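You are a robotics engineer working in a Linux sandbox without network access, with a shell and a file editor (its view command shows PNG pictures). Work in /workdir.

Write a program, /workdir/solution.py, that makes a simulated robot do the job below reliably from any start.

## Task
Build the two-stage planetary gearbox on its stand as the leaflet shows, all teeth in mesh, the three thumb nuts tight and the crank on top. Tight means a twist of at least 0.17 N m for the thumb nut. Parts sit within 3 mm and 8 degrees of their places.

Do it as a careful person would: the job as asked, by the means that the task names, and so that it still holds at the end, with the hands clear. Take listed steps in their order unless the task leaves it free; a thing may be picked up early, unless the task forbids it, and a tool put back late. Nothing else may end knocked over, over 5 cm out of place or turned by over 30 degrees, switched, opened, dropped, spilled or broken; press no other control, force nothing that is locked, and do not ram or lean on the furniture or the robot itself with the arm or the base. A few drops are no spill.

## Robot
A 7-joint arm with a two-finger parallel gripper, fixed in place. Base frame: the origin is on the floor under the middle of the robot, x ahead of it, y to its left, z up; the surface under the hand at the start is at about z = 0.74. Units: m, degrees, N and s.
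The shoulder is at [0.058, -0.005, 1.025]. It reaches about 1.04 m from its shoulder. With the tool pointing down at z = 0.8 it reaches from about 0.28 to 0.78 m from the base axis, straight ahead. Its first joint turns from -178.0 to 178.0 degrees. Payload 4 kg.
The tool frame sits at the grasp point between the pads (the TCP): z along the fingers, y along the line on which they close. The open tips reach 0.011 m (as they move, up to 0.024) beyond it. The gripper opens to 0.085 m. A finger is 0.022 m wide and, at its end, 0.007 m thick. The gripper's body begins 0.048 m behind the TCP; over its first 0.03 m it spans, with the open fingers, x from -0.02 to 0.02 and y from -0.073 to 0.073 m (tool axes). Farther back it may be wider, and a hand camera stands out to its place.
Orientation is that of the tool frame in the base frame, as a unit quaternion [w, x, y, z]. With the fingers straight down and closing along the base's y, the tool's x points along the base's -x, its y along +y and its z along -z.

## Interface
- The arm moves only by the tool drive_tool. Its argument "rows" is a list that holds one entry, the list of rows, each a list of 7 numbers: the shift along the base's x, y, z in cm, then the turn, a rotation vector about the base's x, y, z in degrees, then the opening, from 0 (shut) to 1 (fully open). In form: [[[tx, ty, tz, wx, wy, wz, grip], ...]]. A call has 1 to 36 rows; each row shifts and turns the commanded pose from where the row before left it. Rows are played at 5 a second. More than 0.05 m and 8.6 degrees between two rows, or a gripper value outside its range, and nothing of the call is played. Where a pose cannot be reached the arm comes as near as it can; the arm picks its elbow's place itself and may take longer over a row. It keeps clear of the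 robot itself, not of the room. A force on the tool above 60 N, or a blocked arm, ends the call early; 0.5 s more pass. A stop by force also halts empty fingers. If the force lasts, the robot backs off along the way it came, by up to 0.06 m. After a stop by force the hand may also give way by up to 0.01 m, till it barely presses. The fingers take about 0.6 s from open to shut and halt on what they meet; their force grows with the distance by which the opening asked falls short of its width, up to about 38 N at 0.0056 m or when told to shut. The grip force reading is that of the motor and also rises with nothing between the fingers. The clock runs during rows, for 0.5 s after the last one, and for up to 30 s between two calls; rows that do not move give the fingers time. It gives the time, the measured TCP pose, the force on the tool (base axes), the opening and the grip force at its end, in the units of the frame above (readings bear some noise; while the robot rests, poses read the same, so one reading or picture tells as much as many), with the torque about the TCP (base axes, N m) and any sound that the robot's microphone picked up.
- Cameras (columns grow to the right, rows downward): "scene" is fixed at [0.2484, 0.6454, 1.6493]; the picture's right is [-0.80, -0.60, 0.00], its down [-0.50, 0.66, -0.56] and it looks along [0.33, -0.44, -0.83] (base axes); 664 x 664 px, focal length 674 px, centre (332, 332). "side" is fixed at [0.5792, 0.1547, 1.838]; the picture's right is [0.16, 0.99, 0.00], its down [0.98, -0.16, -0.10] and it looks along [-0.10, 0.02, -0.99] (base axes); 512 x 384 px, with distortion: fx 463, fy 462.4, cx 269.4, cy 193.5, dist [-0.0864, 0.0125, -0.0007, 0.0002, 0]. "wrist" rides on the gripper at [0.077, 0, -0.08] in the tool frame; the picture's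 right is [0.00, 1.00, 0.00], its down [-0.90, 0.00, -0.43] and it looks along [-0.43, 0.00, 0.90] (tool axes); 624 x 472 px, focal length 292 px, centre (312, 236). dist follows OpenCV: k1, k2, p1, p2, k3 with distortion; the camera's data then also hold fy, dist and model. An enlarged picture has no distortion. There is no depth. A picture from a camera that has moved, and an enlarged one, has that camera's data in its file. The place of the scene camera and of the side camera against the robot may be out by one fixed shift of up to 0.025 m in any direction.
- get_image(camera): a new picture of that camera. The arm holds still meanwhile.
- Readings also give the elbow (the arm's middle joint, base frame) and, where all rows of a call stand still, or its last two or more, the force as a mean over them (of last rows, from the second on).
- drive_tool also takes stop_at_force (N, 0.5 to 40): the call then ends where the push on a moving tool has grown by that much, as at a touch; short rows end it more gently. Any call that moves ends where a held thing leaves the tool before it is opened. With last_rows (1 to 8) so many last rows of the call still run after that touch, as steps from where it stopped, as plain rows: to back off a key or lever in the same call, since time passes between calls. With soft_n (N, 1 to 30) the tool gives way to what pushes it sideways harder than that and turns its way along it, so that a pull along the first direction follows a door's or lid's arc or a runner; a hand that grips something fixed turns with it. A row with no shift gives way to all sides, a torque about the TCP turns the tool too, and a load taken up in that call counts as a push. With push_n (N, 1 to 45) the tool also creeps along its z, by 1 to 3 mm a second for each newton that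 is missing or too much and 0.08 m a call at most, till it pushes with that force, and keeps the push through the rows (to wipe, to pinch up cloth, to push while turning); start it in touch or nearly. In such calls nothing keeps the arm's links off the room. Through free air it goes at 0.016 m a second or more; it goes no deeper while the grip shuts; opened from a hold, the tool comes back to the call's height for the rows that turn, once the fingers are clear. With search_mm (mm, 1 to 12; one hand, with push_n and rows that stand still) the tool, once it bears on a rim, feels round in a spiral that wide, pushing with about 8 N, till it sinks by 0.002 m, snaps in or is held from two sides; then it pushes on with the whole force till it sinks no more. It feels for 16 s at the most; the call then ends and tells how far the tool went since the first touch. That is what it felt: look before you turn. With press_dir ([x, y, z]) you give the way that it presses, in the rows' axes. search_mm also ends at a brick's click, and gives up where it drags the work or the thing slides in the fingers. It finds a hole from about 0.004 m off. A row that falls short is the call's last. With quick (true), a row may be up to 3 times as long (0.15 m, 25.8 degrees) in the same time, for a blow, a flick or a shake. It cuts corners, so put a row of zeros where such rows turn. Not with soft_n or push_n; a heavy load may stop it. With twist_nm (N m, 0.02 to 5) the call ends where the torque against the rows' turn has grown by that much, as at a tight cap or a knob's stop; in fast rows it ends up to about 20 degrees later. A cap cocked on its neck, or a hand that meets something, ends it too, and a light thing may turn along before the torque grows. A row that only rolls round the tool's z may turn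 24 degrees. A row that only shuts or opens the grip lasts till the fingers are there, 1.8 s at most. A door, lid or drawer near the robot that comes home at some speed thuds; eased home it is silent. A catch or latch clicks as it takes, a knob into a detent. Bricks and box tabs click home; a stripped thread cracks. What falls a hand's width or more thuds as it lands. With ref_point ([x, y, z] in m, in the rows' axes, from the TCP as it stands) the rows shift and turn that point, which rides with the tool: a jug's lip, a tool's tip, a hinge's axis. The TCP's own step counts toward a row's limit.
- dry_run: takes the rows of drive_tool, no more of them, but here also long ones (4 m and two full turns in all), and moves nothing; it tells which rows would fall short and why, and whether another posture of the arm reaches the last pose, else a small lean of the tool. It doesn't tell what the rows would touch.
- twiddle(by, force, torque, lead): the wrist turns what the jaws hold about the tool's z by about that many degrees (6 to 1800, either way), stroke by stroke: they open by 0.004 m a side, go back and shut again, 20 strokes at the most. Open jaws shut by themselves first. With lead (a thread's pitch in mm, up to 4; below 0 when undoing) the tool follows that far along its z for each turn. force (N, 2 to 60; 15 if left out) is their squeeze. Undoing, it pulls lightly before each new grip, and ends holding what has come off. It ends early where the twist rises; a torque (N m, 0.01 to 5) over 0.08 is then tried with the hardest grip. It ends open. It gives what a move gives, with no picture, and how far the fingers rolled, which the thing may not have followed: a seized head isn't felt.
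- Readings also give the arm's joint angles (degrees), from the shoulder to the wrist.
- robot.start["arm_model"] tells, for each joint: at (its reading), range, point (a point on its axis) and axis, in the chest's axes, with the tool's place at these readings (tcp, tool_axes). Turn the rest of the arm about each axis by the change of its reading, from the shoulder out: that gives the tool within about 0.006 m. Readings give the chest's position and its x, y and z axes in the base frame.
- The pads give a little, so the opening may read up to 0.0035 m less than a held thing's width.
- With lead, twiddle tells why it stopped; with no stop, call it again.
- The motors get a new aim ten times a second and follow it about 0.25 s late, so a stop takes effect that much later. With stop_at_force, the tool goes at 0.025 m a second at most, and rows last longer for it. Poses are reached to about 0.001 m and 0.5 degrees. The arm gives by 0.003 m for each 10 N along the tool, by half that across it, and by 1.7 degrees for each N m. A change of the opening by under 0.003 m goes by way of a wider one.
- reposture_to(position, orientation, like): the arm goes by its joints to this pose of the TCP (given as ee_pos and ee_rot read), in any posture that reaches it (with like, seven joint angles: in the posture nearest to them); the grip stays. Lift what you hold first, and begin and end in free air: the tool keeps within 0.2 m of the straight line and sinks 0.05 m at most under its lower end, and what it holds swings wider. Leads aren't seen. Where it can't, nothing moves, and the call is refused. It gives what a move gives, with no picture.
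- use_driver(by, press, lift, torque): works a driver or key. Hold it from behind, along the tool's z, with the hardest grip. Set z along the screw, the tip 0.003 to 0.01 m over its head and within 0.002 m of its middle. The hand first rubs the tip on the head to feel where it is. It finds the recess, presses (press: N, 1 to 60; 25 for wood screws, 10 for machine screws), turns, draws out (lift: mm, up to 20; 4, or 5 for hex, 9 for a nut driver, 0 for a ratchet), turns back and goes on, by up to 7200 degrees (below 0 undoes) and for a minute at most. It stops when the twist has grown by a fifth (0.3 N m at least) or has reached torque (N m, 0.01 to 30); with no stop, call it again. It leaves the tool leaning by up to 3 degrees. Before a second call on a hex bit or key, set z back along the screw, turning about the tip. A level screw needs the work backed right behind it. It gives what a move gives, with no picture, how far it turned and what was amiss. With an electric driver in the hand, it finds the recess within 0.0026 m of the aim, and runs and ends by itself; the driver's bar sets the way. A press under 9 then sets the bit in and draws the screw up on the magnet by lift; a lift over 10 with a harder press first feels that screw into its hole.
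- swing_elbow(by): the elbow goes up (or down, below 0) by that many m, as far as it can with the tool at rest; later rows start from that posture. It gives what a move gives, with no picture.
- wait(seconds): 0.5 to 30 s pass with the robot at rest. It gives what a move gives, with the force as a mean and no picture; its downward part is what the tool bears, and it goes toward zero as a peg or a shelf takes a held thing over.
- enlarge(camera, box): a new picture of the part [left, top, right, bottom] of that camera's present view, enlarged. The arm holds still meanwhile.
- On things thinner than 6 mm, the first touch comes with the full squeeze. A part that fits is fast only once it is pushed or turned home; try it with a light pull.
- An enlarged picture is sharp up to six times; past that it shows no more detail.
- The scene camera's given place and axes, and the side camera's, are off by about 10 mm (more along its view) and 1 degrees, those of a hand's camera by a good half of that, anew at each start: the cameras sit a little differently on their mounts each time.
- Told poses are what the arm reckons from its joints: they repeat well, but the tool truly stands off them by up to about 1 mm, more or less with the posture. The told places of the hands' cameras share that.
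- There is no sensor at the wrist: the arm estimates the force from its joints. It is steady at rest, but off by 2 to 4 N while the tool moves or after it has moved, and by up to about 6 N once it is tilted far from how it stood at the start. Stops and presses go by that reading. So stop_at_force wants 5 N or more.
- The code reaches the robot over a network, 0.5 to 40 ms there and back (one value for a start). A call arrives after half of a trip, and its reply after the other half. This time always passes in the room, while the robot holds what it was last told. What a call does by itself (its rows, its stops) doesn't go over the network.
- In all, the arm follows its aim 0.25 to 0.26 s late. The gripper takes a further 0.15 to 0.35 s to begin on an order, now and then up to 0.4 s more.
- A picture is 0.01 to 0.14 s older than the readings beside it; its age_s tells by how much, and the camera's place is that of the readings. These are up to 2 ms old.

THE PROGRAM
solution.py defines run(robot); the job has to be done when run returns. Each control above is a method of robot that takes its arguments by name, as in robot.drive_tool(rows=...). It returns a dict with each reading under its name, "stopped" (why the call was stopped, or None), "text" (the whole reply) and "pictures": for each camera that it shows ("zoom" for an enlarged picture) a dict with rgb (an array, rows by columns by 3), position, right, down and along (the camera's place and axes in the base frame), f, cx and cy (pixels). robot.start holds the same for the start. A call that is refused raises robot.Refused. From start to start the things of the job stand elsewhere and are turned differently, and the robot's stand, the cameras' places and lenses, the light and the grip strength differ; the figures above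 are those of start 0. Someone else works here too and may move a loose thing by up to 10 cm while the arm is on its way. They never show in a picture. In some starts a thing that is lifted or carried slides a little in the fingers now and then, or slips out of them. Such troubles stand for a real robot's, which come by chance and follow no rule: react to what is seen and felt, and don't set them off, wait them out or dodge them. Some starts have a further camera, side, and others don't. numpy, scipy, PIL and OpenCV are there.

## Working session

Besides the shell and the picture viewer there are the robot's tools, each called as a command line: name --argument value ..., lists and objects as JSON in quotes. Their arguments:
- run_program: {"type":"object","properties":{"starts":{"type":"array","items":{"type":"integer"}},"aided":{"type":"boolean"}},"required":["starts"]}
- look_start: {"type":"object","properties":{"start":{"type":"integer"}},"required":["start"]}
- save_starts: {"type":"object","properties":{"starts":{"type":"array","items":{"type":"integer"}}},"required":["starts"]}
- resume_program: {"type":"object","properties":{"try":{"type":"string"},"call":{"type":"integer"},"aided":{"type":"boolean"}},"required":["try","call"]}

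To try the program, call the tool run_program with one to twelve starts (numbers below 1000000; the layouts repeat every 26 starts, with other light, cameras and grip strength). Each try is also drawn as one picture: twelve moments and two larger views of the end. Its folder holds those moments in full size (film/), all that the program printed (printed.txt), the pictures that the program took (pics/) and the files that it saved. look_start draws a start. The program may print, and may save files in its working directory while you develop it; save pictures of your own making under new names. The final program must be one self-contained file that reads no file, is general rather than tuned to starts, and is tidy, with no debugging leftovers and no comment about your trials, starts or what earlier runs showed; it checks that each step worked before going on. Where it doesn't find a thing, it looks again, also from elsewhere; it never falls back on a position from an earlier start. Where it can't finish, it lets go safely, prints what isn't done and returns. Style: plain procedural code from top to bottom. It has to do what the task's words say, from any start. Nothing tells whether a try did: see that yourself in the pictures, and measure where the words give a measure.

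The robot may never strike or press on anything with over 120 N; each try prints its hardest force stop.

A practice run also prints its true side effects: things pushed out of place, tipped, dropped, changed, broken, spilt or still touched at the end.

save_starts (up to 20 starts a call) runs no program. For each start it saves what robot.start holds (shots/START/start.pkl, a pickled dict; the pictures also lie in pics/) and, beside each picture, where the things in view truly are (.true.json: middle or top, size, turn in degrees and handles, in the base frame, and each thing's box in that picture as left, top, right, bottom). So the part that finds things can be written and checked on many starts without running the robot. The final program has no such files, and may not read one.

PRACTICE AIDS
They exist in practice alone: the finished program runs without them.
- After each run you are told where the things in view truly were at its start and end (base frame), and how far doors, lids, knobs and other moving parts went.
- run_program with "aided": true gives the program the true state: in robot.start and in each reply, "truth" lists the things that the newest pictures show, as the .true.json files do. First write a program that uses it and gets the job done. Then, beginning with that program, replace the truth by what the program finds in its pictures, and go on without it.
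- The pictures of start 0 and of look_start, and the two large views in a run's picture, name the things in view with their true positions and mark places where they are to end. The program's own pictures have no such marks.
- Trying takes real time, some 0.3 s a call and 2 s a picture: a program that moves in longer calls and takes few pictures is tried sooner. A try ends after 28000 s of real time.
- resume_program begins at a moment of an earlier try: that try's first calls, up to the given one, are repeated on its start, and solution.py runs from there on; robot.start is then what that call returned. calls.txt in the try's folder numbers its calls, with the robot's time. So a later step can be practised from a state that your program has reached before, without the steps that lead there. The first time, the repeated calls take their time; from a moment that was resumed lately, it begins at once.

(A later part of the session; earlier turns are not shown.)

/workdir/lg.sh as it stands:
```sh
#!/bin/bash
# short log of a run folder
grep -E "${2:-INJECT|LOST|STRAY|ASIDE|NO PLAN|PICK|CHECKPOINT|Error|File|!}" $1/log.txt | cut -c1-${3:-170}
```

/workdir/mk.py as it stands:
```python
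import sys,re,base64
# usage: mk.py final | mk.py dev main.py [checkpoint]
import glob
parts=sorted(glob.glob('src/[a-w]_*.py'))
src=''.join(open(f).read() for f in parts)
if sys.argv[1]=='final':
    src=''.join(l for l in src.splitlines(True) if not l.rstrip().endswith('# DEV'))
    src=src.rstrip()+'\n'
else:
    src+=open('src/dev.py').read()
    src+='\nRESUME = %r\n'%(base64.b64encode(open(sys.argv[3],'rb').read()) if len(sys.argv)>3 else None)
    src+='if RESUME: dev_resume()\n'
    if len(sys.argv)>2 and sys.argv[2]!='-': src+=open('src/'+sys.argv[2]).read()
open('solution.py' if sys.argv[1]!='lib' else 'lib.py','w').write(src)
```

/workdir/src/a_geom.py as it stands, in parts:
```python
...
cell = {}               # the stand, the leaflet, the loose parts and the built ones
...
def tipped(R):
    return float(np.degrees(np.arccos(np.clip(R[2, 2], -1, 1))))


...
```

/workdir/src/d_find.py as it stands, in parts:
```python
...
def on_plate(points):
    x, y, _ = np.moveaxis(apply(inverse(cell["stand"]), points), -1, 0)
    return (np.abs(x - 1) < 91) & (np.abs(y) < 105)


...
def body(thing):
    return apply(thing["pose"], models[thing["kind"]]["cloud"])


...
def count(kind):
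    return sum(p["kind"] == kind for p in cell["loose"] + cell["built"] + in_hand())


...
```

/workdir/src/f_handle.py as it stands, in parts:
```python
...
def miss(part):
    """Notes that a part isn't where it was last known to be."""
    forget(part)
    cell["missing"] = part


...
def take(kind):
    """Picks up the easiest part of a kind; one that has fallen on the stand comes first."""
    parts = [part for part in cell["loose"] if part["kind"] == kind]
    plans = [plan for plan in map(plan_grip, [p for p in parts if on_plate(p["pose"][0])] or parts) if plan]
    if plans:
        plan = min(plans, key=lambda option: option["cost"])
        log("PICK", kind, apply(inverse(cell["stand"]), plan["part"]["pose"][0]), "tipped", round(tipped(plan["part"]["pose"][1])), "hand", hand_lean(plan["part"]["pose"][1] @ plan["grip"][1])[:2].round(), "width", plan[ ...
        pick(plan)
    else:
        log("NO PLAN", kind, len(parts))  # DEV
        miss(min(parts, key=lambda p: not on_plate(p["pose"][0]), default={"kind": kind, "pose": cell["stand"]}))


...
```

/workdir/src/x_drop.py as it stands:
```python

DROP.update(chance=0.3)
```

```bash
cd /workdir && for s in 1 4 6; do echo == $s; ./lg.sh runs/013_start$s "INJECT|LOST|STRAY|ASIDE|NO PLAN|PICK|CHECKPOINT|Error|File|GONE" 150; done
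```

```text
== 1
[34 69.5] CHECKPOINT survey real 91 cpu 28
[34 69.5] PICK carrier [-159.02  204.97  -22.9 ] tipped 0 hand [0. 0.] width 14 room 30.85 cost 1.09
[40 81.4] INJECT carrier rows [-159.63  204.85   52.38]
[41 84.9] LOST carrier 0.0 [-159.43  205.21   52.33]
[51 106.8] STRAY carrier 0.93 [-171.08  203.85  -22.79] tipped 0.1
[51 106.8] PICK carrier [-172.85 -176.56  -22.9 ] tipped 0 hand [0. 0.] width 14 room 30.85 cost 3.29
[58 128.5] INJECT carrier radius [-22.12 -26.17  95.58]
[59 133.0] LOST carrier 0.0 [-12.   -10.66  95.06]
[69 150.7] STRAY carrier 0.89 [-3.94 -2.59 22.22] tipped 90.0
[69 150.7] PICK carrier [-3.94 -2.59 22.22] tipped 90 hand [-0. 27.] width 14 room 6.2 cost 27.35
[77 175.0] ASIDE [-165.  -180.   -22.9] hand [ -0. -55.]
[93 206.6] STRAY carrier 0.92 [-165.91 -181.07  -22.42] tipped 0.05
[93 206.6] PICK carrier [-171.08  203.85  -22.9 ] tipped 0 hand [0. 0.] width 14 room 30.85 cost 3.27
[100 229.6] INJECT carrier rows [-124.48  151.32   95.53]
[101 233.1] LOST carrier 0.0 [-122.4   147.8    95.15]
[103 234.8] GONE spacer [250.19 348.8  739.32]
[111 255.4] STRAY carrier 0.9 [-159.21  131.62  -22.29] tipped 0.13
[111 255.4] PICK carrier [-165.91 -181.07  -22.9 ] tipped 0 hand [0. 0.] width 14 room 30.85 cost 3.27
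[127 293.6] CHECKPOINT carrier real 320 cpu 84
[127 293.6] PICK ring [   9.12 -172.15  -22.9 ] tipped 0 hand [0. 0.] width 14.6 room 30.88 cost 1.9
[136 308.1] INJECT ring radius [-14.69 -16.8  126.43]
[137 312.4] LOST ring 0.0 [  0.48 -14.86 126.49]
[147 330.3] STRAY ring 0.89 [ 12.04 -21.01  13.49] tipped 15.99
[147 330.3] PICK ring [ 12.04 -21.01  13.49] tipped 16 hand [-14.   8.] width 14.6 room 3.3 cost 28.58
[161 369.0] CHECKPOINT ring real 403 cpu 103
[161 369.0] PICK planet [ -12.26 -346.54  -22.9 ] tipped 0 hand [0. 0.] width 15 room 41.89 cost 0.24
[180 400.2] CHECKPOINT planet real 439 cpu 107
[180 400.2] PICK planet [ -77.56 -406.38  -22.9 ] tipped 0 hand [0. 0.] width 15 room 36.24 cost 1.22
[199 430.4] CHECKPOINT planet real 475 cpu 111
== 4
[40 73.1] GONE spacer [389.35 282.02 739.22]
[42 79.2] CHECKPOINT survey real 101 cpu 29
[42 79.2] PICK carrier [-178.78  216.54  -22.9 ] tipped 0 hand [0. 0.] width 14 room 30.85 cost 1.69
[48 90.8] INJECT carrier rows [-179.08  217.4    81.37]
[49 94.3] LOST carrier 0.0 [-178.96  217.7    80.84]
[59 113.8] STRAY carrier 0.9 [-128.33  211.51  -22.55] tipped 0.09
[59 113.8] PICK carrier [-150.89 -231.01  -22.9 ] tipped 0 hand [0. 0.] width 14 room 30.85 cost 3.28
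[66 135.6] INJECT carrier radius [-30.24  -7.67  95.36]
[67 140.9] LOST carrier 0.0 [-22.63 -32.63  94.99]
[77 160.5] STRAY carrier 0.86 [-10.73 -46.92  -0.26] tipped 5.07
[77 160.5] PICK carrier [-10.73 -46.92  -0.26] tipped 5 hand [  4. -19.] width 14 room 4.22 cost 70.27
[85 186.0] ASIDE [-105.  -240.   -22.9] hand [ -0. -15.]
[91 197.6] PICK carrier [-104.48 -240.22  -22.9 ] tipped 0 hand [0. 0.] width 14 room 30.85 cost 0.14
[98 207.7] INJECT carrier radius [-49.1  -80.81  94.97]
[99 212.0] LOST carrier 0.0 [ -48.55 -100.11   94.74]
[109 229.1] STRAY carrier 0.91 [ -20.55 -169.62    3.14] tipped 170.64
[109 229.1] PICK carrier [-128.33  211.51  -22.9 ] tipped 0 hand [0. 0.] width 14 room 17.98 cost 3.28
[116 249.5] INJECT carrier radius [-43.5   44.07  95.43]
[117 253.8] LOST carrier 0.0 [-33.91  58.1   94.92]
[127 272.5] STRAY carrier 0.83 [-30.43  56.48  15.81] tipped 179.65
[127 272.5] PICK carrier [-30.43  56.48  15.81] tipped 180 hand [ 0. 36.] width 14 room 7.58 cost 116.36
[135 298.3] ASIDE [-105.  -240.   -22.9] hand [  0. -55.]
[151 329.1] STRAY carrier 0.17 [-245.33 -297.97    6.27] tipped 68.39
[159 350.4] STRAY carrier 0.76 [-105.22 -241.11   -1.24] tipped 90.11
[159 350.4] PICK carrier [-105.22 -241.11   -1.24] tipped 90 hand [  0. -45.] width 14 room 49.09 cost 28.13
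[167 372.0] ASIDE [-120.  -240.   -22.9] hand [ 0. 36.]
[183 401.7] STRAY carrier 0.89 [-120.14 -240.31  -22.41] tipped 0.14
[183 401.7] PICK carrier [-120.14 -240.31  -22.9 ] tipped 0 hand [0. 0.] width 14 room 30.85 cost 3.27
[199 439.8] CHECKPOINT carrier real 488 cpu 128
[199 439.8] PICK ring [ -1.77 219.05 -22.9 ] tipped 0 hand [0. 0.] width 14.6 room 30.88 cost 1.2
[217 468.9] CHECKPOINT ring real 521 cpu 131
[217 468.9] PICK planet [-161.88  131.5   -22.9 ] tipped 0 hand [0. 0.] width 15 room 41.89 cost 0.09
[235 494.2] CHECKPOINT planet real 548 cpu 134
[235 494.2] PICK planet [   6.35 -347.92  -22.9 ] tipped 0 hand [0. 0.] width 15 room 41.89 cost 1.15
[254 523.0] CHECKPOINT planet real 584 cpu 137
== 6
[36 70.8] CHECKPOINT survey real 88 cpu 28
[36 70.8] PICK carrier [-130.33 -245.18  -22.9 ] tipped 0 hand [0. 0.] width 14 room 30.85 cost 1.41
[43 85.4] INJECT carrier radius [-6.91 -5.61 95.14]
[44 90.7] LOST carrier 0.0 [ 0.49  0.32 95.23]
[54 110.4] STRAY carrier 0.75 [ 0.09 -0.37  0.26] tipped 0.18
[54 110.4] PICK carrier [ 0.09 -0.37  0.26] tipped 0 hand [ 0. -0.] width 14 room 1.76 cost 31.52
[68 145.3] CHECKPOINT carrier real 165 cpu 43
[68 145.3] PICK ring [  11.84 -179.46  -22.9 ] tipped 0 hand [0. 0.] width 14.6 room 24.43 cost 3.4
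[75 156.4] INJECT ring rows [  11.43 -180.12   52.75]
[76 160.4] LOST ring 0.0 [  11.69 -179.32   51.77]
[86 180.2] STRAY ring 0.82 [   5.99 -177.49  -22.47] tipped 0.14
[86 180.2] PICK ring [  5.93 251.58 -22.9 ] tipped 0 hand [0. 0.] width 14.6 room 30.88 cost 3.28
[93 203.0] INJECT ring radius [ -0.06  92.51 126.62]
[94 207.3] LOST ring 0.0 [  2.04  97.87 126.1 ]
[104 227.7] STRAY ring 0.85 [-72.61 112.12  -9.62] tipped 13.22
[104 227.7] PICK ring [   5.99 -177.49  -22.9 ] tipped 0 hand [0. 0.] width 14.6 room 18.55 cost 3.29
[120 265.4] CHECKPOINT ring real 293 cpu 75
[120 265.4] PICK planet [ -23.51 -392.16  -22.9 ] tipped 0 hand [0. 0.] width 15 room 40.92 cost 0.87
[129 282.8] INJECT planet rows [ -19.38 -351.08  124.37]
[130 286.1] LOST planet 0.0 [ -19.07 -351.42  124.18]
[140 301.3] STRAY planet 0.75 [ -20.78 -351.88  -22.78] tipped 0.49
[140 301.3] PICK planet [ 136.99 -397.39  -22.9 ] tipped 0 hand [0. 0.] width 15 room 28.1 cost 3.28
[157 340.3] CHECKPOINT planet real 374 cpu 93
[157 340.3] PICK planet [-115.92 -372.91  -22.9 ] tipped 0 hand [0. 0.] width 15 room 41.89 cost 1.27
[176 370.9] STRAY planet 0.83 [-159.2  -447.23  -22.43] tipped 0.4
[176 370.9] PICK planet [-170.12  285.26  -22.9 ] tipped 0 hand [0. 0.] width 15 room 41.89 cost 3.27
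[193 409.7] CHECKPOINT planet real 452 cpu 108
```

```bash
cd /workdir && python3 - <<'E'
def sub(f,a,b):
    s=open(f).read(); assert s.count(a)==1,(f,a,s.count(a)); open(f,'w').write(s.replace(a,b))
f='src/f_handle.py'
sub(f,'''    """Picks up the easiest part of a kind; one that has fallen on the stand comes first."""
    parts = [part for part in cell["loose"] if part["kind"] == kind]
    plans = [plan for plan in map(plan_grip, [p for p in parts if on_plate(p["pose"][0])] or parts) if plan]
    if plans:
        plan = min(plans, key=lambda option: option["cost"])
''','''    """Picks up the easiest part of a kind; one that has fallen on the stand or has tumbled comes first."""
    parts = [part for part in cell["loose"] if part["kind"] == kind]
    parts = [part for part in parts if on_plate(body(part)).any()] or parts
    plans = [plan for plan in map(plan_grip, parts) if plan]
    if plans:
        plan = min(plans, key=lambda option: (tipped(option["part"]["pose"][1]) < 5, option["cost"]))
''')
sub(f,'''miss(min(parts, key=lambda p: not on_plate(p["pose"][0]), default={"kind": kind, "pose": cell["stand"]}))''','''miss(parts[0] if parts else {"kind": kind, "pose": cell["stand"]})''')
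E
echo '
DROP.update(chance=0.25)
_picked = dev_picked
def dev_picked():
    DROP["chance"] = 0.0 if len(cell["built"]) < 2 else 0.25
    _picked()
' > src/x_drop.py; python3 mk.py dev x_drop.py && python3 -c "import solution"; cp -r src tmp/src_014
```

```text
(no output)
```

run_program --starts '[52,53,54,55,56,57,59,61,62,63]'

```text
start 52: the program ran to its end; ended at 530 s after 198 calls; force stops 0; side effects: none; picture: runs/014_start52/film.png
truly, at the start (base frame, m): planet gear middle [0.752, 0.423, 0.75], turned 27.0 degrees; planet gear middle [0.648, 0.568, 0.75], turned -42.0 degrees; planet gear middle [0.715, 0.522, 0.75], turned -15.0 degrees; planet carrier middle [0.41, 0.347, 0.752], turned -123.0 degrees; sun gear middle [0.583, 0.486, 0.755], turned 174.0 degrees; ring gear middle [0.602, 0.372, 0.745], turned -99.0 degrees; planet gear middle [0.677, -0.183, 0.75], turned 79.0 degrees; planet gear middle [0.521, -0.264, 0.75], turned 128.0 degrees; planet gear middle [0.712, -0.111, 0.75], turned 61.0 degrees; planet carrier middle [0.449, -0.048, 0.752], turned 11.0 degrees; sun gear middle [0.38, -0.152, 0.755], turned 46.0 degrees; ring gear middle [0.588, -0.044, 0.745], turned -87.0 degrees; spacer middle [0.485, 0.291, 0.75], turned 9.0 degrees; spacer middle [0.492, 0.377, 0.75], turned 100.0 degrees; spacer middle [0.594, 0.057, 0.75], turned 35.0 degrees; crank middle [0.446, 0.513, 0.757], turned -155.0 degrees
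truly, at the end (base frame, m): planet gear middle [0.752, 0.423, 0.75], turned 27.0 degrees; planet gear middle [0.648, 0.568, 0.75], turned -42.0 degrees; planet gear middle [0.715, 0.522, 0.75], turned -15.0 degrees; planet carrier middle [0.41, 0.347, 0.752], turned -123.0 degrees; sun gear middle [0.583, 0.486, 0.755], turned 174.0 degrees; ring gear middle [0.602, 0.372, 0.745], turned -99.0 degrees; planet gear middle [0.58, 0.197, 0.781], turned 164.0 degrees; planet gear middle [0.557, 0.149, 0.775], turned 167.0 degrees; planet gear middle [0.712, -0.111, 0.75], turned 61.0 degrees; planet carrier middle [0.569, 0.164, 0.775], turned 30.0 degrees; sun gear middle [0.38, -0.152, 0.755], turned 46.0 degrees; ring gear middle [0.576, 0.17, 0.776], turned -90.0 degrees; spacer middle [0.485, 0.291, 0.75], turned 9.0 degrees; spacer middle [0.492, 0.377, 0.75], turned 100.0 degrees; spacer middle [0.594, 0.057, 0.75], turned 35.0 degrees; crank middle [0.446, 0.513, 0.757], turned -155.0 degrees
Not done: planet, planet, sun, spacer, spacer, spacer, carrier, ring, planet, planet, planet, sun, nut, nut, nut, crank

start 53: the program ran to its end; ended at 1511 s after 631 calls; force stops 0; side effects: none; picture: runs/014_start53/film.png
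truly, at the start (base frame, m): planet gear middle [0.32, 0.751, 0.75], turned -22.0 degrees; planet gear middle [0.003, 0.558, 0.75], turned -158.0 degrees; planet gear middle [0.242, 0.729, 0.75], turned 78.0 degrees; planet carrier middle [0.16, 0.404, 0.752], turned -24.0 degrees; sun gear middle [0.095, 0.485, 0.755], turned 60.0 degrees; ring gear middle [0.28, 0.519, 0.745], turned -123.0 degrees; planet gear middle [0.744, 0.237, 0.75], turned 15.0 degrees; planet gear middle [0.653, 0.036, 0.75], turned 62.0 degrees; planet gear middle [0.657, 0.125, 0.75], turned -48.0 degrees; planet carrier middle [0.417, 0.135, 0.752], turned -118.0 degrees; sun gear middle [0.595, 0.013, 0.755], turned -152.0 degrees; ring gear middle [0.555, 0.255, 0.745], turned -145.0 degrees; spacer middle [0.25, 0.35, 0.75], turned -4.0 degrees; spacer middle [0.514, 0.144, 0.75], turned -41.0 degrees; spacer middle [0.458, 0.05, 0.75], turned 53.0 degrees; crank middle [0.12, 0.589, 0.757], turned -172.0 degrees
truly, at the end (base frame, m): planet gear middle [0.32, 0.751, 0.75], turned -22.0 degrees; planet gear middle [0.449, 0.371, 0.781], turned 89.0 degrees; planet gear middle [0.242, 0.729, 0.75], turned 78.0 degrees; planet carrier middle [0.415, 0.373, 0.775], turned -45.0 degrees; sun gear middle [0.421, 0.378, 0.786], turned -44.0 degrees; ring gear middle [0.423, 0.369, 0.776], turned -165.0 degrees; planet gear middle [0.744, 0.237, 0.75], turned 15.0 degrees; planet gear middle [0.399, 0.357, 0.781], turned 90.0 degrees; planet gear middle [0.412, 0.407, 0.781], turned 59.0 degrees; planet carrier middle [0.417, 0.135, 0.752], turned -118.0 degrees; sun gear middle [0.553, 0.238, 0.755], turned 169.0 degrees; ring gear middle [0.555, 0.255, 0.745], turned -145.0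 degrees; spacer middle [0.356, 0.396, 0.791], turned -75.0 degrees; spacer middle [0.468, 0.426, 0.791], turned 3.0 degrees; spacer middle [0.438, 0.313, 0.791], turned 162.0 degrees; crank middle [0.12, 0.589, 0.757], turned -172.0 degrees
Not done: carrier, ring, planet, planet, planet, sun, nut, nut, nut, crank

start 54: the program ran to its end; ended at 184 s after 108 calls; force stops 0; side effects: none; picture: runs/014_start54/film.png
truly, at the start (base frame, m): planet gear middle [0.629, 0.592, 0.75], turned -113.0 degrees; planet gear middle [0.481, 0.456, 0.75], turned -8.0 degrees; planet gear middle [0.724, 0.444, 0.75], turned -164.0 degrees; planet carrier middle [0.455, 0.372, 0.752], turned -143.0 degrees; sun gear middle [0.49, 0.195, 0.755], turned 15.0 degrees; ring gear middle [0.596, 0.366, 0.745], turned 86.0 degrees; planet gear middle [0.752, -0.134, 0.75], turned -125.0 degrees; planet gear middle [0.758, -0.212, 0.75], turned -80.0 degrees; planet gear middle [0.57, -0.303, 0.75], turned -71.0 degrees; planet carrier middle [0.473, -0.085, 0.752], turned 72.0 degrees; sun gear middle [0.529, -0.182, 0.755], turned 31.0 degrees; ring gear middle [0.632, -0.062, 0.745], turned -95.0 degrees; spacer middle [0.476, 0.012, 0.75], turned 1.0 degrees; spacer middle [0.42, 0.256, 0.75], turned 19.0 degrees; spacer middle [0.535, -0.071, 0.75], turned -169.0 degrees; crank middle [0.567, 0.499, 0.757], turned -29.0 degrees
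truly, at the end (base frame, m): planet gear middle [0.629, 0.592, 0.75], turned -113.0 degrees; planet gear middle [0.481, 0.456, 0.75], turned -8.0 degrees; planet gear middle [0.724, 0.444, 0.75], turned -164.0 degrees; planet carrier middle [0.455, 0.372, 0.752], turned -143.0 degrees; sun gear middle [0.49, 0.195, 0.755], turned 15.0 degrees; ring gear middle [0.596, 0.366, 0.745], turned 86.0 degrees; planet gear middle [0.752, -0.134, 0.75], turned -125.0 degrees; planet gear middle [0.758, -0.212, 0.75], turned -80.0 degrees; planet gear middle [0.57, -0.303, 0.75], turned -71.0 degrees; planet carrier middle [0.52, -0.125, 0.752], turned 60.0 degrees; sun gear middle [0.529, -0.182, 0.755], turned 31.0 degrees; ring gear middle [0.632, -0.062, 0.745], turned -95.0 degrees; spacer middle [0.476, 0.012, 0.75], turned 1.0 degrees; spacer middle [0.42, 0.256, 0.75], turned 19.0 degrees; spacer middle [0.535, -0.071, 0.75], turned -169.0 degrees; crank middle [0.567, 0.499, 0.757], turned -29.0 degrees
Not done: carrier, ring, planet, planet, planet, sun, spacer, spacer, spacer, carrier, ring, planet, planet, planet, sun, nut, nut, nut, crank

start 55: the program ran to its end; ended at 1408 s after 693 calls; force stops 0; side effects: none; picture: runs/014_start55/film.png
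truly, at the start (base frame, m): planet gear middle [0.738, 0.291, 0.75], turned -9.0 degrees; planet gear middle [0.606, 0.293, 0.75], turned 168.0 degrees; planet gear middle [0.675, 0.303, 0.75], turned -32.0 degrees; planet carrier middle [0.432, 0.116, 0.752], turned -107.0 degrees; sun gear middle [0.513, 0.361, 0.755], turned 93.0 degrees; ring gear middle [0.565, 0.149, 0.745], turned 88.0 degrees; planet gear middle [0.475, -0.371, 0.75], turned 26.0 degrees; planet gear middle [0.477, -0.449, 0.75], turned 138.0 degrees; planet gear middle [0.585, -0.399, 0.75], turned 121.0 degrees; planet carrier middle [0.402, -0.232, 0.752], turned -100.0 degrees; sun gear middle [0.677, -0.331, 0.755], turned 116.0 degrees; ring gear middle [0.545, -0.213, 0.745], turned -84.0 degrees; spacer middle [0.493, 0.26, 0.75], turned -67.0 degrees; spacer middle [0.662, 0.237, 0.75], turned -110.0 degrees; spacer middle [0.4, -0.003, 0.75], turned -153.0 degrees; crank middle [0.434, 0.313, 0.757], turned -53.0 degrees
truly, at the end (base frame, m): planet gear middle [0.58, -0.055, 0.811], turned -74.0 degrees; planet gear middle [0.536, -0.029, 0.811], turned -45.0 degrees; planet gear middle [0.58, -0.005, 0.781], turned 14.0 degrees; planet carrier middle [0.569, -0.023, 0.805], turned 149.0 degrees; sun gear middle [0.565, -0.03, 0.786], turned -31.0 degrees; ring gear middle [0.56, -0.039, 0.806], turned 150.0 degrees; planet gear middle [0.581, -0.004, 0.811], turned 75.0 degrees; planet gear middle [0.58, -0.057, 0.781], turned -134.0 degrees; planet gear middle [0.535, -0.03, 0.781], turned 136.0 degrees; planet carrier middle [0.558, -0.03, 0.775], turned -91.0 degrees; sun gear middle [0.565, -0.03, 0.816], turned 28.0 degrees; ring gear middle [0.576, -0.03, 0.776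], turned -90.0 degrees; spacer middle [0.531, -0.089, 0.791], turned -49.0 degrees; spacer middle [0.531, 0.029, 0.791], turned -152.0 degrees; crank middle [0.434, 0.313, 0.757], turned -53.0 degrees; thumb nut middle [0.39, 0.24, 0.747], turned 75.0 degrees
Not done: nut, nut, nut, crank

start 56: the program ran to its end; ended at 2618 s after 999 calls; force stops 0; side effects: none; picture: runs/014_start56/film.png
truly, at the start (base frame, m): planet gear middle [0.403, 0.202, 0.75], turned 28.0 degrees; planet gear middle [0.759, 0.289, 0.75], turned 64.0 degrees; planet gear middle [0.56, 0.412, 0.75], turned 74.0 degrees; planet carrier middle [0.383, 0.294, 0.752], turned -155.0 degrees; sun gear middle [0.703, 0.418, 0.755], turned -61.0 degrees; ring gear middle [0.573, 0.29, 0.745], turned -87.0 degrees; planet gear middle [0.572, -0.277, 0.75], turned 99.0 degrees; planet gear middle [0.467, -0.35, 0.75], turned 24.0 degrees; planet gear middle [0.689, -0.289, 0.75], turned -30.0 degrees; planet carrier middle [0.413, -0.154, 0.752], turned -165.0 degrees; sun gear middle [0.487, -0.264, 0.755], turned -176.0 degrees; ring gear middle [0.567, -0.092, 0.745], turned 69.0 degrees; spacer middle [0.467, 0.328, 0.75], turned 51.0 degrees; spacer middle [0.436, -0.08, 0.75], turned 125.0 degrees; spacer middle [0.516, 0.183, 0.75], turned 118.0 degrees; crank middle [0.411, 0.456, 0.757], turned -132.0 degrees
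truly, at the end (base frame, m): planet gear middle [0.58, 0.096, 0.811], turned 14.0 degrees; planet gear middle [0.581, 0.044, 0.811], turned 44.0 degrees; planet gear middle [0.536, 0.07, 0.811], turned 14.0 degrees; planet carrier middle [0.569, 0.077, 0.775], turned 151.0 degrees; sun gear middle [0.565, 0.07, 0.816], turned -149.0 degrees; ring gear middle [0.576, 0.07, 0.776], turned -90.0 degrees; planet gear middle [0.58, 0.096, 0.781], turned -167.0 degrees; planet gear middle [0.581, 0.044, 0.781], turned 15.0 degrees; planet gear middle [0.536, 0.07, 0.781], turned -15.0 degrees; planet carrier middle [0.558, 0.07, 0.805], turned -89.0 degrees; sun gear middle [0.565, 0.07, 0.786], turned -89.0 degrees; ring gear middle [0.56, 0.061, 0.806], turned 150.0 degrees; spacer middle [0.531, 0.012, 0.791], turned -12.0 degrees; spacer middle [0.531, 0.129, 0.791], turned 150.0 degrees; spacer middle [0.633, 0.07, 0.791], turned 22.0 degrees; crank middle [0.565, 0.068, 0.839], turned -89.0 degrees
The gearbox is built.

start 57: the program ran to its end; ended at 1537 s after 491 calls; force stops 0; side effects: none; picture: runs/014_start57/film.png
truly, at the start (base frame, m): planet gear middle [0.568, -0.044, 0.75], turned -23.0 degrees; planet gear middle [0.679, -0.273, 0.75], turned 102.0 degrees; planet gear middle [0.683, -0.169, 0.75], turned -26.0 degrees; planet carrier middle [0.307, -0.29, 0.752], turned 50.0 degrees; sun gear middle [0.782, -0.269, 0.755], turned -119.0 degrees; ring gear middle [0.528, -0.279, 0.745], turned -134.0 degrees; planet gear middle [0.087, -0.633, 0.75], turned 133.0 degrees; planet gear middle [0.012, -0.69, 0.75], turned -128.0 degrees; planet gear middle [0.14, -0.67, 0.75], turned 30.0 degrees; planet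 carrier middle [0.116, -0.49, 0.752], turned 74.0 degrees; sun gear middle [0.203, -0.806, 0.755], turned -126.0 degrees; ring gear middle [0.219, -0.593, 0.745], turned -135.0 degrees; spacer middle [0.465, -0.077, 0.75], turned -83.0 degrees; spacer middle [0.629, -0.23, 0.75], turned -31.0 degrees; spacer middle [0.528, -0.005, 0.75], turned 24.0 degrees; crank middle [0.529, -0.122, 0.757], turned -33.0 degrees
truly, at the end (base frame, m): planet gear middle [0.407, -0.413, 0.811], turned -178.0 degrees; planet gear middle [0.371, -0.449, 0.811], turned 2.0 degrees; planet gear middle [0.371, -0.451, 0.781], turned -120.0 degrees; planet carrier middle [0.386, -0.419, 0.775], turned 105.0 degrees; sun gear middle [0.378, -0.421, 0.786], turned -135.0 degrees; ring gear middle [0.386, -0.429, 0.776], turned -135.0 degrees; planet gear middle [0.407, -0.413, 0.781], turned -150.0 degrees; planet gear middle [0.357, -0.399, 0.811], turned 30.0 degrees; planet gear middle [0.357, -0.4, 0.781], turned 31.0 degrees; planet carrier middle [0.373, -0.415, 0.805], turned -135.0 degrees; sun gear middle [0.378, -0.421, 0.816], turned -15.0 degrees; ring gear middle [0.386, -0.428, 0.806], turned -135.0 degrees; spacer middle [0.426, -0.469, 0.791], turned -125.0 degrees; spacer middle [0.396, -0.356, 0.791], turned -123.0 degrees; spacer middle [0.313, -0.439, 0.791], turned -94.0 degrees; crank middle [0.376, -0.423, 0.839], turned -134.0 degrees
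The gearbox is built.

start 59: the program ran to its end; ended at 1544 s after 705 calls; force stops 0; side effects: none; picture: runs/014_start59/film.png
truly, at the start (base frame, m): planet gear middle [0.55, 0.579, 0.75], turned -81.0 degrees; planet gear middle [0.691, 0.587, 0.75], turned 78.0 degrees; planet gear middle [0.792, 0.576, 0.75], turned 134.0 degrees; planet carrier middle [0.511, 0.409, 0.752], turned 2.0 degrees; sun gear middle [0.423, 0.607, 0.755], turned -100.0 degrees; ring gear middle [0.64, 0.452, 0.745], turned 11.0 degrees; planet gear middle [0.461, 0.011, 0.75], turned -108.0 degrees; planet gear middle [0.65, -0.04, 0.75], turned -5.0 degrees; planet gear middle [0.749, 0.023, 0.75], turned 152.0 degrees; planet carrier middle [0.662, -0.125, 0.752], turned 18.0 degrees; sun gear middle [0.498, -0.076, 0.755], turned -69.0 degrees; ring gear middle [0.604, 0.084, 0.745], turned -101.0 degrees; spacer middle [0.432, 0.429, 0.75], turned -153.0 degrees; spacer middle [0.423, 0.486, 0.75], turned 55.0 degrees; spacer middle [0.454, 0.154, 0.75], turned 12.0 degrees; crank middle [0.492, 0.501, 0.757], turned 116.0 degrees
truly, at the end (base frame, m): planet gear middle [0.629, 0.296, 0.811], turned -47.0 degrees; planet gear middle [0.585, 0.269, 0.811], turned 40.0 degrees; planet gear middle [0.63, 0.244, 0.812], turned 42.0 degrees; planet carrier middle [0.608, 0.269, 0.805], turned -89.0 degrees; sun gear middle [0.615, 0.27, 0.816], turned 158.0 degrees; ring gear middle [0.625, 0.271, 0.806], turned -90.0 degrees; planet gear middle [0.63, 0.244, 0.781], turned -14.0 degrees; planet gear middle [0.586, 0.27, 0.781], turned -165.0 degrees; planet gear middle [0.63, 0.297, 0.781], turned 135.0 degrees; planet carrier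 middle [0.619, 0.264, 0.775], turned 30.0 degrees; sun gear middle [0.615, 0.27, 0.786], turned -90.0 degrees; ring gear middle [0.625, 0.27, 0.776], turned -90.0 degrees; spacer middle [0.581, 0.33, 0.791], turned -66.0 degrees; spacer middle [0.581, 0.212, 0.791], turned 52.0 degrees; crank middle [0.492, 0.501, 0.757], turned 116.0 degrees; thumb nut middle [0.589, 0.292, 0.812], turned -16.0 degrees
Not done: nut, nut, nut, crank

start 61: the program ran to its end; ended at 338 s after 197 calls; force stops 0; side effects: none; picture: runs/014_start61/film.png
truly, at the start (base frame, m): planet gear middle [0.754, 0.436, 0.75], turned -79.0 degrees; planet gear middle [0.456, 0.321, 0.75], turned 153.0 degrees; planet gear middle [0.691, 0.384, 0.75], turned 122.0 degrees; planet carrier middle [0.518, 0.205, 0.752], turned 88.0 degrees; sun gear middle [0.447, 0.248, 0.755], turned 59.0 degrees; ring gear middle [0.638, 0.234, 0.745], turned -93.0 degrees; planet gear middle [0.59, -0.348, 0.75], turned -86.0 degrees; planet gear middle [0.468, -0.329, 0.75], turned 17.0 degrees; planet gear middle [0.679, -0.378, 0.75], turned 10.0 degrees; planet carrier middle [0.502, -0.152, 0.752], turned -13.0 degrees; sun gear middle [0.512, -0.241, 0.755], turned -12.0 degrees; ring gear middle [0.638, -0.194, 0.745], turned -87.0 degrees; spacer middle [0.463, -0.017, 0.75], turned 162.0 degrees; spacer middle [0.601, -0.095, 0.75], turned 70.0 degrees; spacer middle [0.511, -0.084, 0.75], turned 171.0 degrees; crank middle [0.512, 0.413, 0.757], turned 9.0 degrees
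truly, at the end (base frame, m): planet gear middle [0.754, 0.436, 0.75], turned -79.0 degrees; planet gear middle [0.456, 0.321, 0.75], turned 153.0 degrees; planet gear middle [0.691, 0.384, 0.75], turned 122.0 degrees; planet carrier middle [0.619, 0.013, 0.775], turned 29.0 degrees; sun gear middle [0.447, 0.248, 0.755], turned 59.0 degrees; ring gear middle [0.638, 0.234, 0.745], turned -93.0 degrees; planet gear middle [0.631, 0.046, 0.781], turned 76.0 degrees; planet gear middle [0.586, 0.02, 0.781], turned 76.0 degrees; planet gear middle [0.679, -0.378, 0.75], turned 10.0 degrees; planet carrier middle [0.502, -0.152, 0.752], turned -13.0 degrees; sun gear middle [0.512, -0.241, 0.755], turned -12.0 degrees; ring gear middle [0.626, 0.02, 0.776], turned -90.0 degrees; spacer middle [0.463, -0.017, 0.75], turned 162.0 degrees; spacer middle [0.601, -0.095, 0.75], turned 70.0 degrees; spacer middle [0.511, -0.084, 0.75], turned 171.0 degrees; crank middle [0.512, 0.413, 0.757], turned 9.0 degrees
Not done: planet, sun, spacer, spacer, spacer, carrier, ring, planet, planet, planet, sun, nut, nut, nut, crank

start 62: the program ran to its end; ended at 1548 s after 569 calls; force stops 0; side effects: none; picture: runs/014_start62/film.png
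truly, at the start (base frame, m): planet gear middle [0.466, 0.533, 0.75], turned -14.0 degrees; planet gear middle [0.49, 0.447, 0.75], turned -97.0 degrees; planet gear middle [0.361, 0.494, 0.75], turned 78.0 degrees; planet carrier middle [0.277, 0.182, 0.752], turned -112.0 degrees; sun gear middle [0.27, 0.319, 0.755], turned 163.0 degrees; ring gear middle [0.447, 0.319, 0.745], turned -45.0 degrees; planet gear middle [0.873, 0.049, 0.75], turned 172.0 degrees; planet gear middle [0.572, -0.092, 0.75], turned 39.0 degrees; planet gear middle [0.617, -0.056, 0.75], turned -121.0 degrees; planet carrier middle [0.821, -0.149, 0.752], turned -108.0 degrees; sun gear middle [0.84, -0.047, 0.755], turned -153.0 degrees; ring gear middle [0.744, 0.024, 0.745], turned -45.0 degrees; spacer middle [0.568, -0.013, 0.75], turned 81.0 degrees; spacer middle [0.363, 0.412, 0.75], turned 18.0 degrees; spacer middle [0.62, 0.062, 0.75], turned -144.0 degrees; crank middle [0.261, 0.451, 0.757], turned 70.0 degrees
truly, at the end (base frame, m): planet gear middle [0.541, 0.145, 0.811], turned -151.0 degrees; planet gear middle [0.555, 0.195, 0.811], turned -92.0 degrees; planet gear middle [0.591, 0.158, 0.781], turned -1.0 degrees; planet carrier middle [0.56, 0.174, 0.775], turned -165.0 degrees; sun gear middle [0.562, 0.166, 0.786], turned 134.0 degrees; ring gear middle [0.57, 0.173, 0.806], turned -45.0 degrees; planet gear middle [0.591, 0.158, 0.811], turned 148.0 degrees; planet gear middle [0.541, 0.145, 0.781], turned 89.0 degrees; planet gear middle [0.555, 0.195, 0.781], turned -1.0 degrees; planet carrier middle [0.557, 0.161, 0.805], turned -46.0 degrees; sun gear middle [0.562, 0.166, 0.816], turned -46.0 degrees; ring gear middle [0.57, 0.174, 0.776], turned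 -45.0 degrees; spacer middle [0.61, 0.214, 0.791], turned 138.0 degrees; spacer middle [0.497, 0.183, 0.791], turned -69.0 degrees; spacer middle [0.58, 0.101, 0.791], turned 24.0 degrees; crank middle [0.564, 0.164, 0.839], turned -45.0 degrees
The gearbox is built.

start 63: the program ran to its end; ended at 1130 s after 564 calls; force stops 0; side effects: none; picture: runs/014_start63/film.png
truly, at the start (base frame, m): planet gear middle [0.55, 0.634, 0.75], turned 155.0 degrees; planet gear middle [0.411, 0.674, 0.75], turned -173.0 degrees; planet gear middle [0.398, 0.399, 0.75], turned 17.0 degrees; planet carrier middle [0.394, 0.59, 0.752], turned 67.0 degrees; sun gear middle [0.471, 0.674, 0.755], turned -120.0 degrees; ring gear middle [0.529, 0.519, 0.745], turned -97.0 degrees; planet gear middle [0.352, 0.115, 0.75], turned -5.0 degrees; planet gear middle [0.602, -0.067, 0.75], turned -119.0 degrees; planet gear middle [0.74, 0.018, 0.75], turned 29.0 degrees; planet carrier middle [0.482, -0.047, 0.752], turned 159.0 degrees; sun gear middle [0.473, -0.132, 0.755], turned -64.0 degrees; ring gear middle [0.509, 0.102, 0.745], turned -19.0 degrees; spacer middle [0.398, 0.032, 0.75], turned -57.0 degrees; spacer middle [0.316, 0.377, 0.75], turned 18.0 degrees; spacer middle [0.545, 0.417, 0.75], turned 116.0 degrees; crank middle [0.386, 0.489, 0.757], turned 175.0 degrees
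truly, at the end (base frame, m): planet gear middle [0.53, 0.244, 0.811], turned 136.0 degrees; planet gear middle [0.485, 0.27, 0.811], turned 106.0 degrees; planet gear middle [0.53, 0.244, 0.781], turned -43.0 degrees; planet carrier middle [0.519, 0.263, 0.805], turned 30.0 degrees; sun gear middle [0.515, 0.27, 0.816], turned -150.0 degrees; ring gear middle [0.509, 0.262, 0.806], turned 150.0 degrees; planet gear middle [0.485, 0.27, 0.781], turned -44.0 degrees; planet gear middle [0.53, 0.296, 0.781], turned -74.0 degrees; planet gear middle [0.53, 0.296, 0.811], turned -71.0 degrees; planet carrier middle [0.519, 0.277, 0.775], turned 150.0 degrees; sun gear middle [0.515, 0.27, 0.786], turned 30.0 degrees; ring gear middle [0.51, 0.279, 0.776], turned 30.0 degrees; spacer middle [0.583, 0.27, 0.791], turned -55.0 degrees; spacer middle [0.481, 0.329, 0.791], turned 94.0 degrees; spacer middle [0.481, 0.211, 0.791], turned 77.0 degrees; crank middle [0.386, 0.489, 0.757], turned 175.0 degrees
Not done: nut, nut, nut, crank
```

```bash
cd /workdir; for s in 52 54 61 63; do echo == $s; ./lg.sh runs/014_start$s "INJECT|LOST|STRAY|ASIDE|NO PLAN|PICK|CHECKPOINT|Error|File|GONE" 140 | tail -n 400 > tmp/l.txt; n=$(grep -n CHECKPOINT tmp/l.txt | tail -1 | cut -d: -f1); tail -n +$n tmp/l.txt | head -14; done
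```

```text
== 52
[87 158.5] CHECKPOINT planet real 239 cpu 35
[87 158.5] PICK planet [ -45.13 -434.21  -22.9 ] tipped 0 hand [0. 0.] width 15 room 41.89 cost 1.3
[96 173.4] INJECT planet radius [-31.53 -42.54  84.15]
[97 179.0] LOST planet 0.0 [-31.69 -42.05  84.32]
[107 196.8] STRAY planet 0.89 [-14.72 -23.79  19.14] tipped 135.17
[107 196.8] NO PLAN planet 1
[117 230.2] STRAY planet 0.88 [-14.73 -23.83  19.27] tipped 135.11
[117 230.2] NO PLAN planet 1
[127 264.9] STRAY planet 0.75 [-14.59 -23.8   19.15] tipped 135.29
[127 264.9] NO PLAN planet 1
[137 300.6] STRAY planet 0.86 [-14.82 -23.76  18.87] tipped 135.2
[137 300.6] NO PLAN planet 1
[147 334.5] STRAY planet 0.78 [-14.67 -23.68  19.1 ] tipped 135.1
[147 334.5] NO PLAN planet 1
== 54
[57 114.8] CHECKPOINT survey real 204 cpu 45
[57 114.8] PICK carrier [-150.08 -251.53  -22.9 ] tipped 0 hand [0. 0.] width 14 room 30.85 cost 3.71
[69 137.6] STRAY carrier 0.9 [-101.87 -290.98  -22.27] tipped 0.21
[69 137.6] PICK carrier [-154.37  195.96  -22.9 ] tipped 0 hand [0. 0.] width 14 room 30.85 cost 3.28
[70 150.1] PICK carrier [-154.37  195.96  -22.9 ] tipped 0 hand [0. 0.] width 14 room 30.85 cost 1.51
[71 150.9] PICK carrier [-154.37  195.96  -22.9 ] tipped 0 hand [0. 0.] width 14 room 30.85 cost 1.51
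[72 151.7] PICK carrier [-154.37  195.96  -22.9 ] tipped 0 hand [0. 0.] width 14 room 30.85 cost 1.51
[73 152.6] PICK carrier [-154.37  195.96  -22.9 ] tipped 0 hand [0. 0.] width 14 room 30.85 cost 1.49
[74 153.4] PICK carrier [-154.37  195.96  -22.9 ] tipped 0 hand [0. 0.] width 14 room 30.85 cost 1.49
[75 154.2] PICK carrier [-154.37  195.96  -22.9 ] tipped 0 hand [0. 0.] width 14 room 30.85 cost 1.49
[76 155.1] PICK carrier [-154.37  195.96  -22.9 ] tipped 0 hand [0. 0.] width 14 room 30.85 cost 1.49
[77 155.9] PICK carrier [-154.37  195.96  -22.9 ] tipped 0 hand [0. 0.] width 14 room 30.85 cost 1.49
[78 156.7] PICK carrier [-154.37  195.96  -22.9 ] tipped 0 hand [0. 0.] width 14 room 30.85 cost 1.49
[79 157.5] PICK carrier [-154.37  195.96  -22.9 ] tipped 0 hand [0. 0.] width 14 room 30.85 cost 1.49
== 61
[156 293.0] CHECKPOINT planet real 411 cpu 74
[156 293.0] PICK planet [-159.17  301.19  -22.9 ] tipped 0 hand [0. 0.] width 15 room 36.1 cost 0.4
[157 296.2] PICK planet [-159.17  301.19  -22.9 ] tipped 0 hand [0. 0.] width 15 room 36.1 cost 0.2
[158 297.1] PICK planet [-159.17  301.19  -22.9 ] tipped 0 hand [0. 0.] width 15 room 36.1 cost 0.2
[159 298.1] PICK planet [-159.17  301.19  -22.9 ] tipped 0 hand [0. 0.] width 15 room 36.1 cost 0.2
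[160 299.0] PICK planet [-159.17  301.19  -22.9 ] tipped 0 hand [0. 0.] width 15 room 36.1 cost 0.21
[161 299.9] PICK planet [-159.17  301.19  -22.9 ] tipped 0 hand [0. 0.] width 15 room 36.1 cost 0.21
[162 300.9] PICK planet [-159.17  301.19  -22.9 ] tipped 0 hand [0. 0.] width 15 room 36.1 cost 0.2
[163 301.8] PICK planet [-159.17  301.19  -22.9 ] tipped 0 hand [0. 0.] width 15 room 36.1 cost 0.2
[164 302.8] PICK planet [-159.17  301.19  -22.9 ] tipped 0 hand [0. 0.] width 15 room 36.1 cost 0.2
[165 303.7] PICK planet [-159.17  301.19  -22.9 ] tipped 0 hand [0. 0.] width 15 room 36.1 cost 0.21
[166 304.6] PICK planet [-159.17  301.19  -22.9 ] tipped 0 hand [0. 0.] width 15 room 36.1 cost 0.21
[167 305.6] PICK planet [-159.17  301.19  -22.9 ] tipped 0 hand [0. 0.] width 15 room 36.1 cost 0.21
[168 306.6] PICK planet [-159.17  301.19  -22.9 ] tipped 0 hand [0. 0.] width 15 room 36.1 cost 0.2
== 63
[495 952.5] CHECKPOINT sun real 1346 cpu 239
[495 952.5] NO PLAN nut 1
[497 965.2] GONE nut [380.9  398.14 740.35]
[505 981.4] STRAY nut 0.44 [ 34.17 -33.7   17.75] tipped 15.1
[515 1007.1] STRAY nut 0.32 [ 34.47 -32.72  17.01] tipped 15.94
```

```bash
cd /workdir && grep -E "^\[(69|70|71) " runs/014_start54/log.txt | cut -c1-330 | tail -6; awk '$1>=68 && $1<=71' runs/014_start54/trace.txt | cut -c1-250;  grep -E "^\[(156|157|158) " runs/014_start61/log.txt | cut -c1-330 | tail -6; awk '$1>=156 && $1<=158' runs/014_start61/trace.txt | cut -c1-250; for s in 53 55 59; do echo == $s; ./lg.sh runs/014_start$s "INJECT|LOST|STRAY|ASIDE|NO PLAN|PICK|CHECKPOINT|Error|File|GONE" 140 | tail -n 400 > tmp/l.txt; n=$(grep -n CHECKPOINT tmp/l.txt | tail -1 | cut -d: -f1); tail -n +$n tmp/l.txt | head -11; done
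```

```text
[70 137.6]    ! drive_tool {} out of reach, approached as far as the arm can: row 16 (row 16: joint 1 at its end (1 is at the shoulder); short by 0.03 m and 7.0 degrees) [0.4864, 0.2933, 0.8351] [1.1, -1.0, 1.3] 0.02
[70 150.1] PICK carrier [-154.37  195.96  -22.9 ] tipped 0 hand [0. 0.] width 14 room 30.85 cost 1.51
[70 150.1] travel 1 room 39.3 wanted 18
[71 150.1]    ! drive_tool {} out of reach, approached as far as the arm can: row 1 (row 1: joint 1 at its end (1 is at the shoulder); short by 0.012 m and 3.0 degrees) [0.4865, 0.293, 0.835] [1.1, -0.9, 1.0] 0.02
[71 150.9] PICK carrier [-154.37  195.96  -22.9 ] tipped 0 hand [0. 0.] width 14 room 30.85 cost 1.51
[71 150.9] travel 1 room 39.2 wanted 18
68 drive_tool 137.6 [0.5066, -0.133, 0.8905] [-0.002, -0.537, 0.843, 0.0] [1.0, 0.8, 0.5] [-0.17, 0.16, -0.2] 0.0851 [120.6, -54.1, 103.2, 97.5, 54.7, 75.2, -143.9]
70 drive_tool 150.1 [0.4864, 0.2933, 0.8351] [0.001, 0.996, -0.094, -0.002] [1.1, -1.0, 1.3] [0.04, 0.22, 0.07] 0.024 [175.5, -73.3, 92.6, 90.0, 73.1, 87.6, -95.5]
71 drive_tool 150.9 [0.4865, 0.293, 0.835] [0.002, 0.996, -0.094, -0.001] [1.1, -0.9, 1.0] [0.02, 0.21, 0.1] 0.024 [175.5, -73.2, 92.7, 90.0, 73.1, 87.6, -95.6]
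[157 293.0]    ! drive_tool {} out of reach, approached as far as the arm can: row 8 (row 8: joint 1 at its end (1 is at the shoulder); short by 0.01 m and 1.0 degrees) [0.4675, 0.2943, 0.8397] [1.4, -1.1, 2.4] 0.02
[157 296.2] PICK planet [-159.17  301.19  -22.9 ] tipped 0 hand [0. 0.] width 15 room 36.1 cost 0.2
[157 296.2] travel 1 room 53.3 wanted 18
[158 296.2]    ! drive_tool {} out of reach, approached as far as the arm can: row 1 (row 1: joint 1 at its end (1 is at the shoulder); short by 0.031 m and 3.0 degrees) [0.4674, 0.2945, 0.8396] [0.1, -1.7, 1.8] 0.02
[158 297.1] PICK planet [-159.17  301.19  -22.9 ] tipped 0 hand [0. 0.] width 15 room 36.1 cost 0.2
[158 297.1] travel 1 room 53.3 wanted 18
157 drive_tool 296.2 [0.4675, 0.2943, 0.8397] [0.002, 0.966, 0.259, 0.002] [1.4, -1.1, 2.4] [0.26, 0.34, 0.11] 0.0244 [175.5, -72.8, 91.2, 93.5, 73.3, 87.9, -58.6]
158 drive_tool 297.1 [0.4674, 0.2945, 0.8396] [0.001, 0.966, 0.258, 0.002] [0.1, -1.7, 1.8] [0.35, 0.15, 0.1] 0.0244 [175.5, -72.9, 91.2, 93.5, 73.3, 87.9, -58.6]
== 53
[205 378.0] CHECKPOINT spacer real 504 cpu 68
[205 378.0] NO PLAN carrier 1
[215 402.3] STRAY carrier 0.3 [54.59 43.1  68.7 ] tipped 52.18
[223 423.0] STRAY carrier 0.27 [  -5.55 -190.32    5.69] tipped 137.42
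[231 446.8] STRAY carrier 0.31 [-0.14 -0.13 38.75] tipped 3.03
[241 472.4] STRAY carrier 0.18 [94.34  8.55 16.03] tipped 94.97
[249 496.6] STRAY carrier 0.36 [80.16 29.82 43.02] tipped 51.79
[257 516.4] STRAY carrier 0.32 [-0.12  0.09 27.81] tipped 2.93
[267 546.7] STRAY carrier 0.29 [  -3.88 -191.41   10.2 ] tipped 144.02
[275 569.4] STRAY carrier 0.13 [  61.56 -120.01   -5.61] tipped 65.1
[285 592.0] STRAY carrier 0.36 [ 116.67 -540.55    0.  ] tipped 89.8
== 55
[638 1283.7] CHECKPOINT sun real 1661 cpu 286
[638 1283.7] PICK nut [   3.64 -176.46  -22.9 ] tipped 0 hand [0. 0.] width 24.5 room 34.82 cost 0.18
== 59
[596 1141.7] CHECKPOINT sun real 1484 cpu 258
[596 1141.7] PICK nut [-187.1    50.55  -22.9 ] tipped 0 hand [0. 0.] width 24.5 room 34.82 cost 0.87
[603 1154.0] INJECT nut radius [-31.36  19.38 125.72]
[604 1158.3] LOST nut 0.0 [-31.41  19.56 125.26]
[614 1176.1] STRAY nut 0.73 [-29.77  19.49  44.24] tipped 38.68
[614 1176.1] NO PLAN nut 1
[624 1215.5] STRAY nut 0.64 [-29.6   19.5   44.06] tipped 38.07
[624 1215.5] NO PLAN nut 1
[634 1254.2] STRAY nut 0.8 [-30.01  19.33  44.52] tipped 39.3
[634 1254.2] NO PLAN nut 1
[644 1292.4] STRAY nut 0.69 [-29.87  19.49  44.27] tipped 37.82
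```

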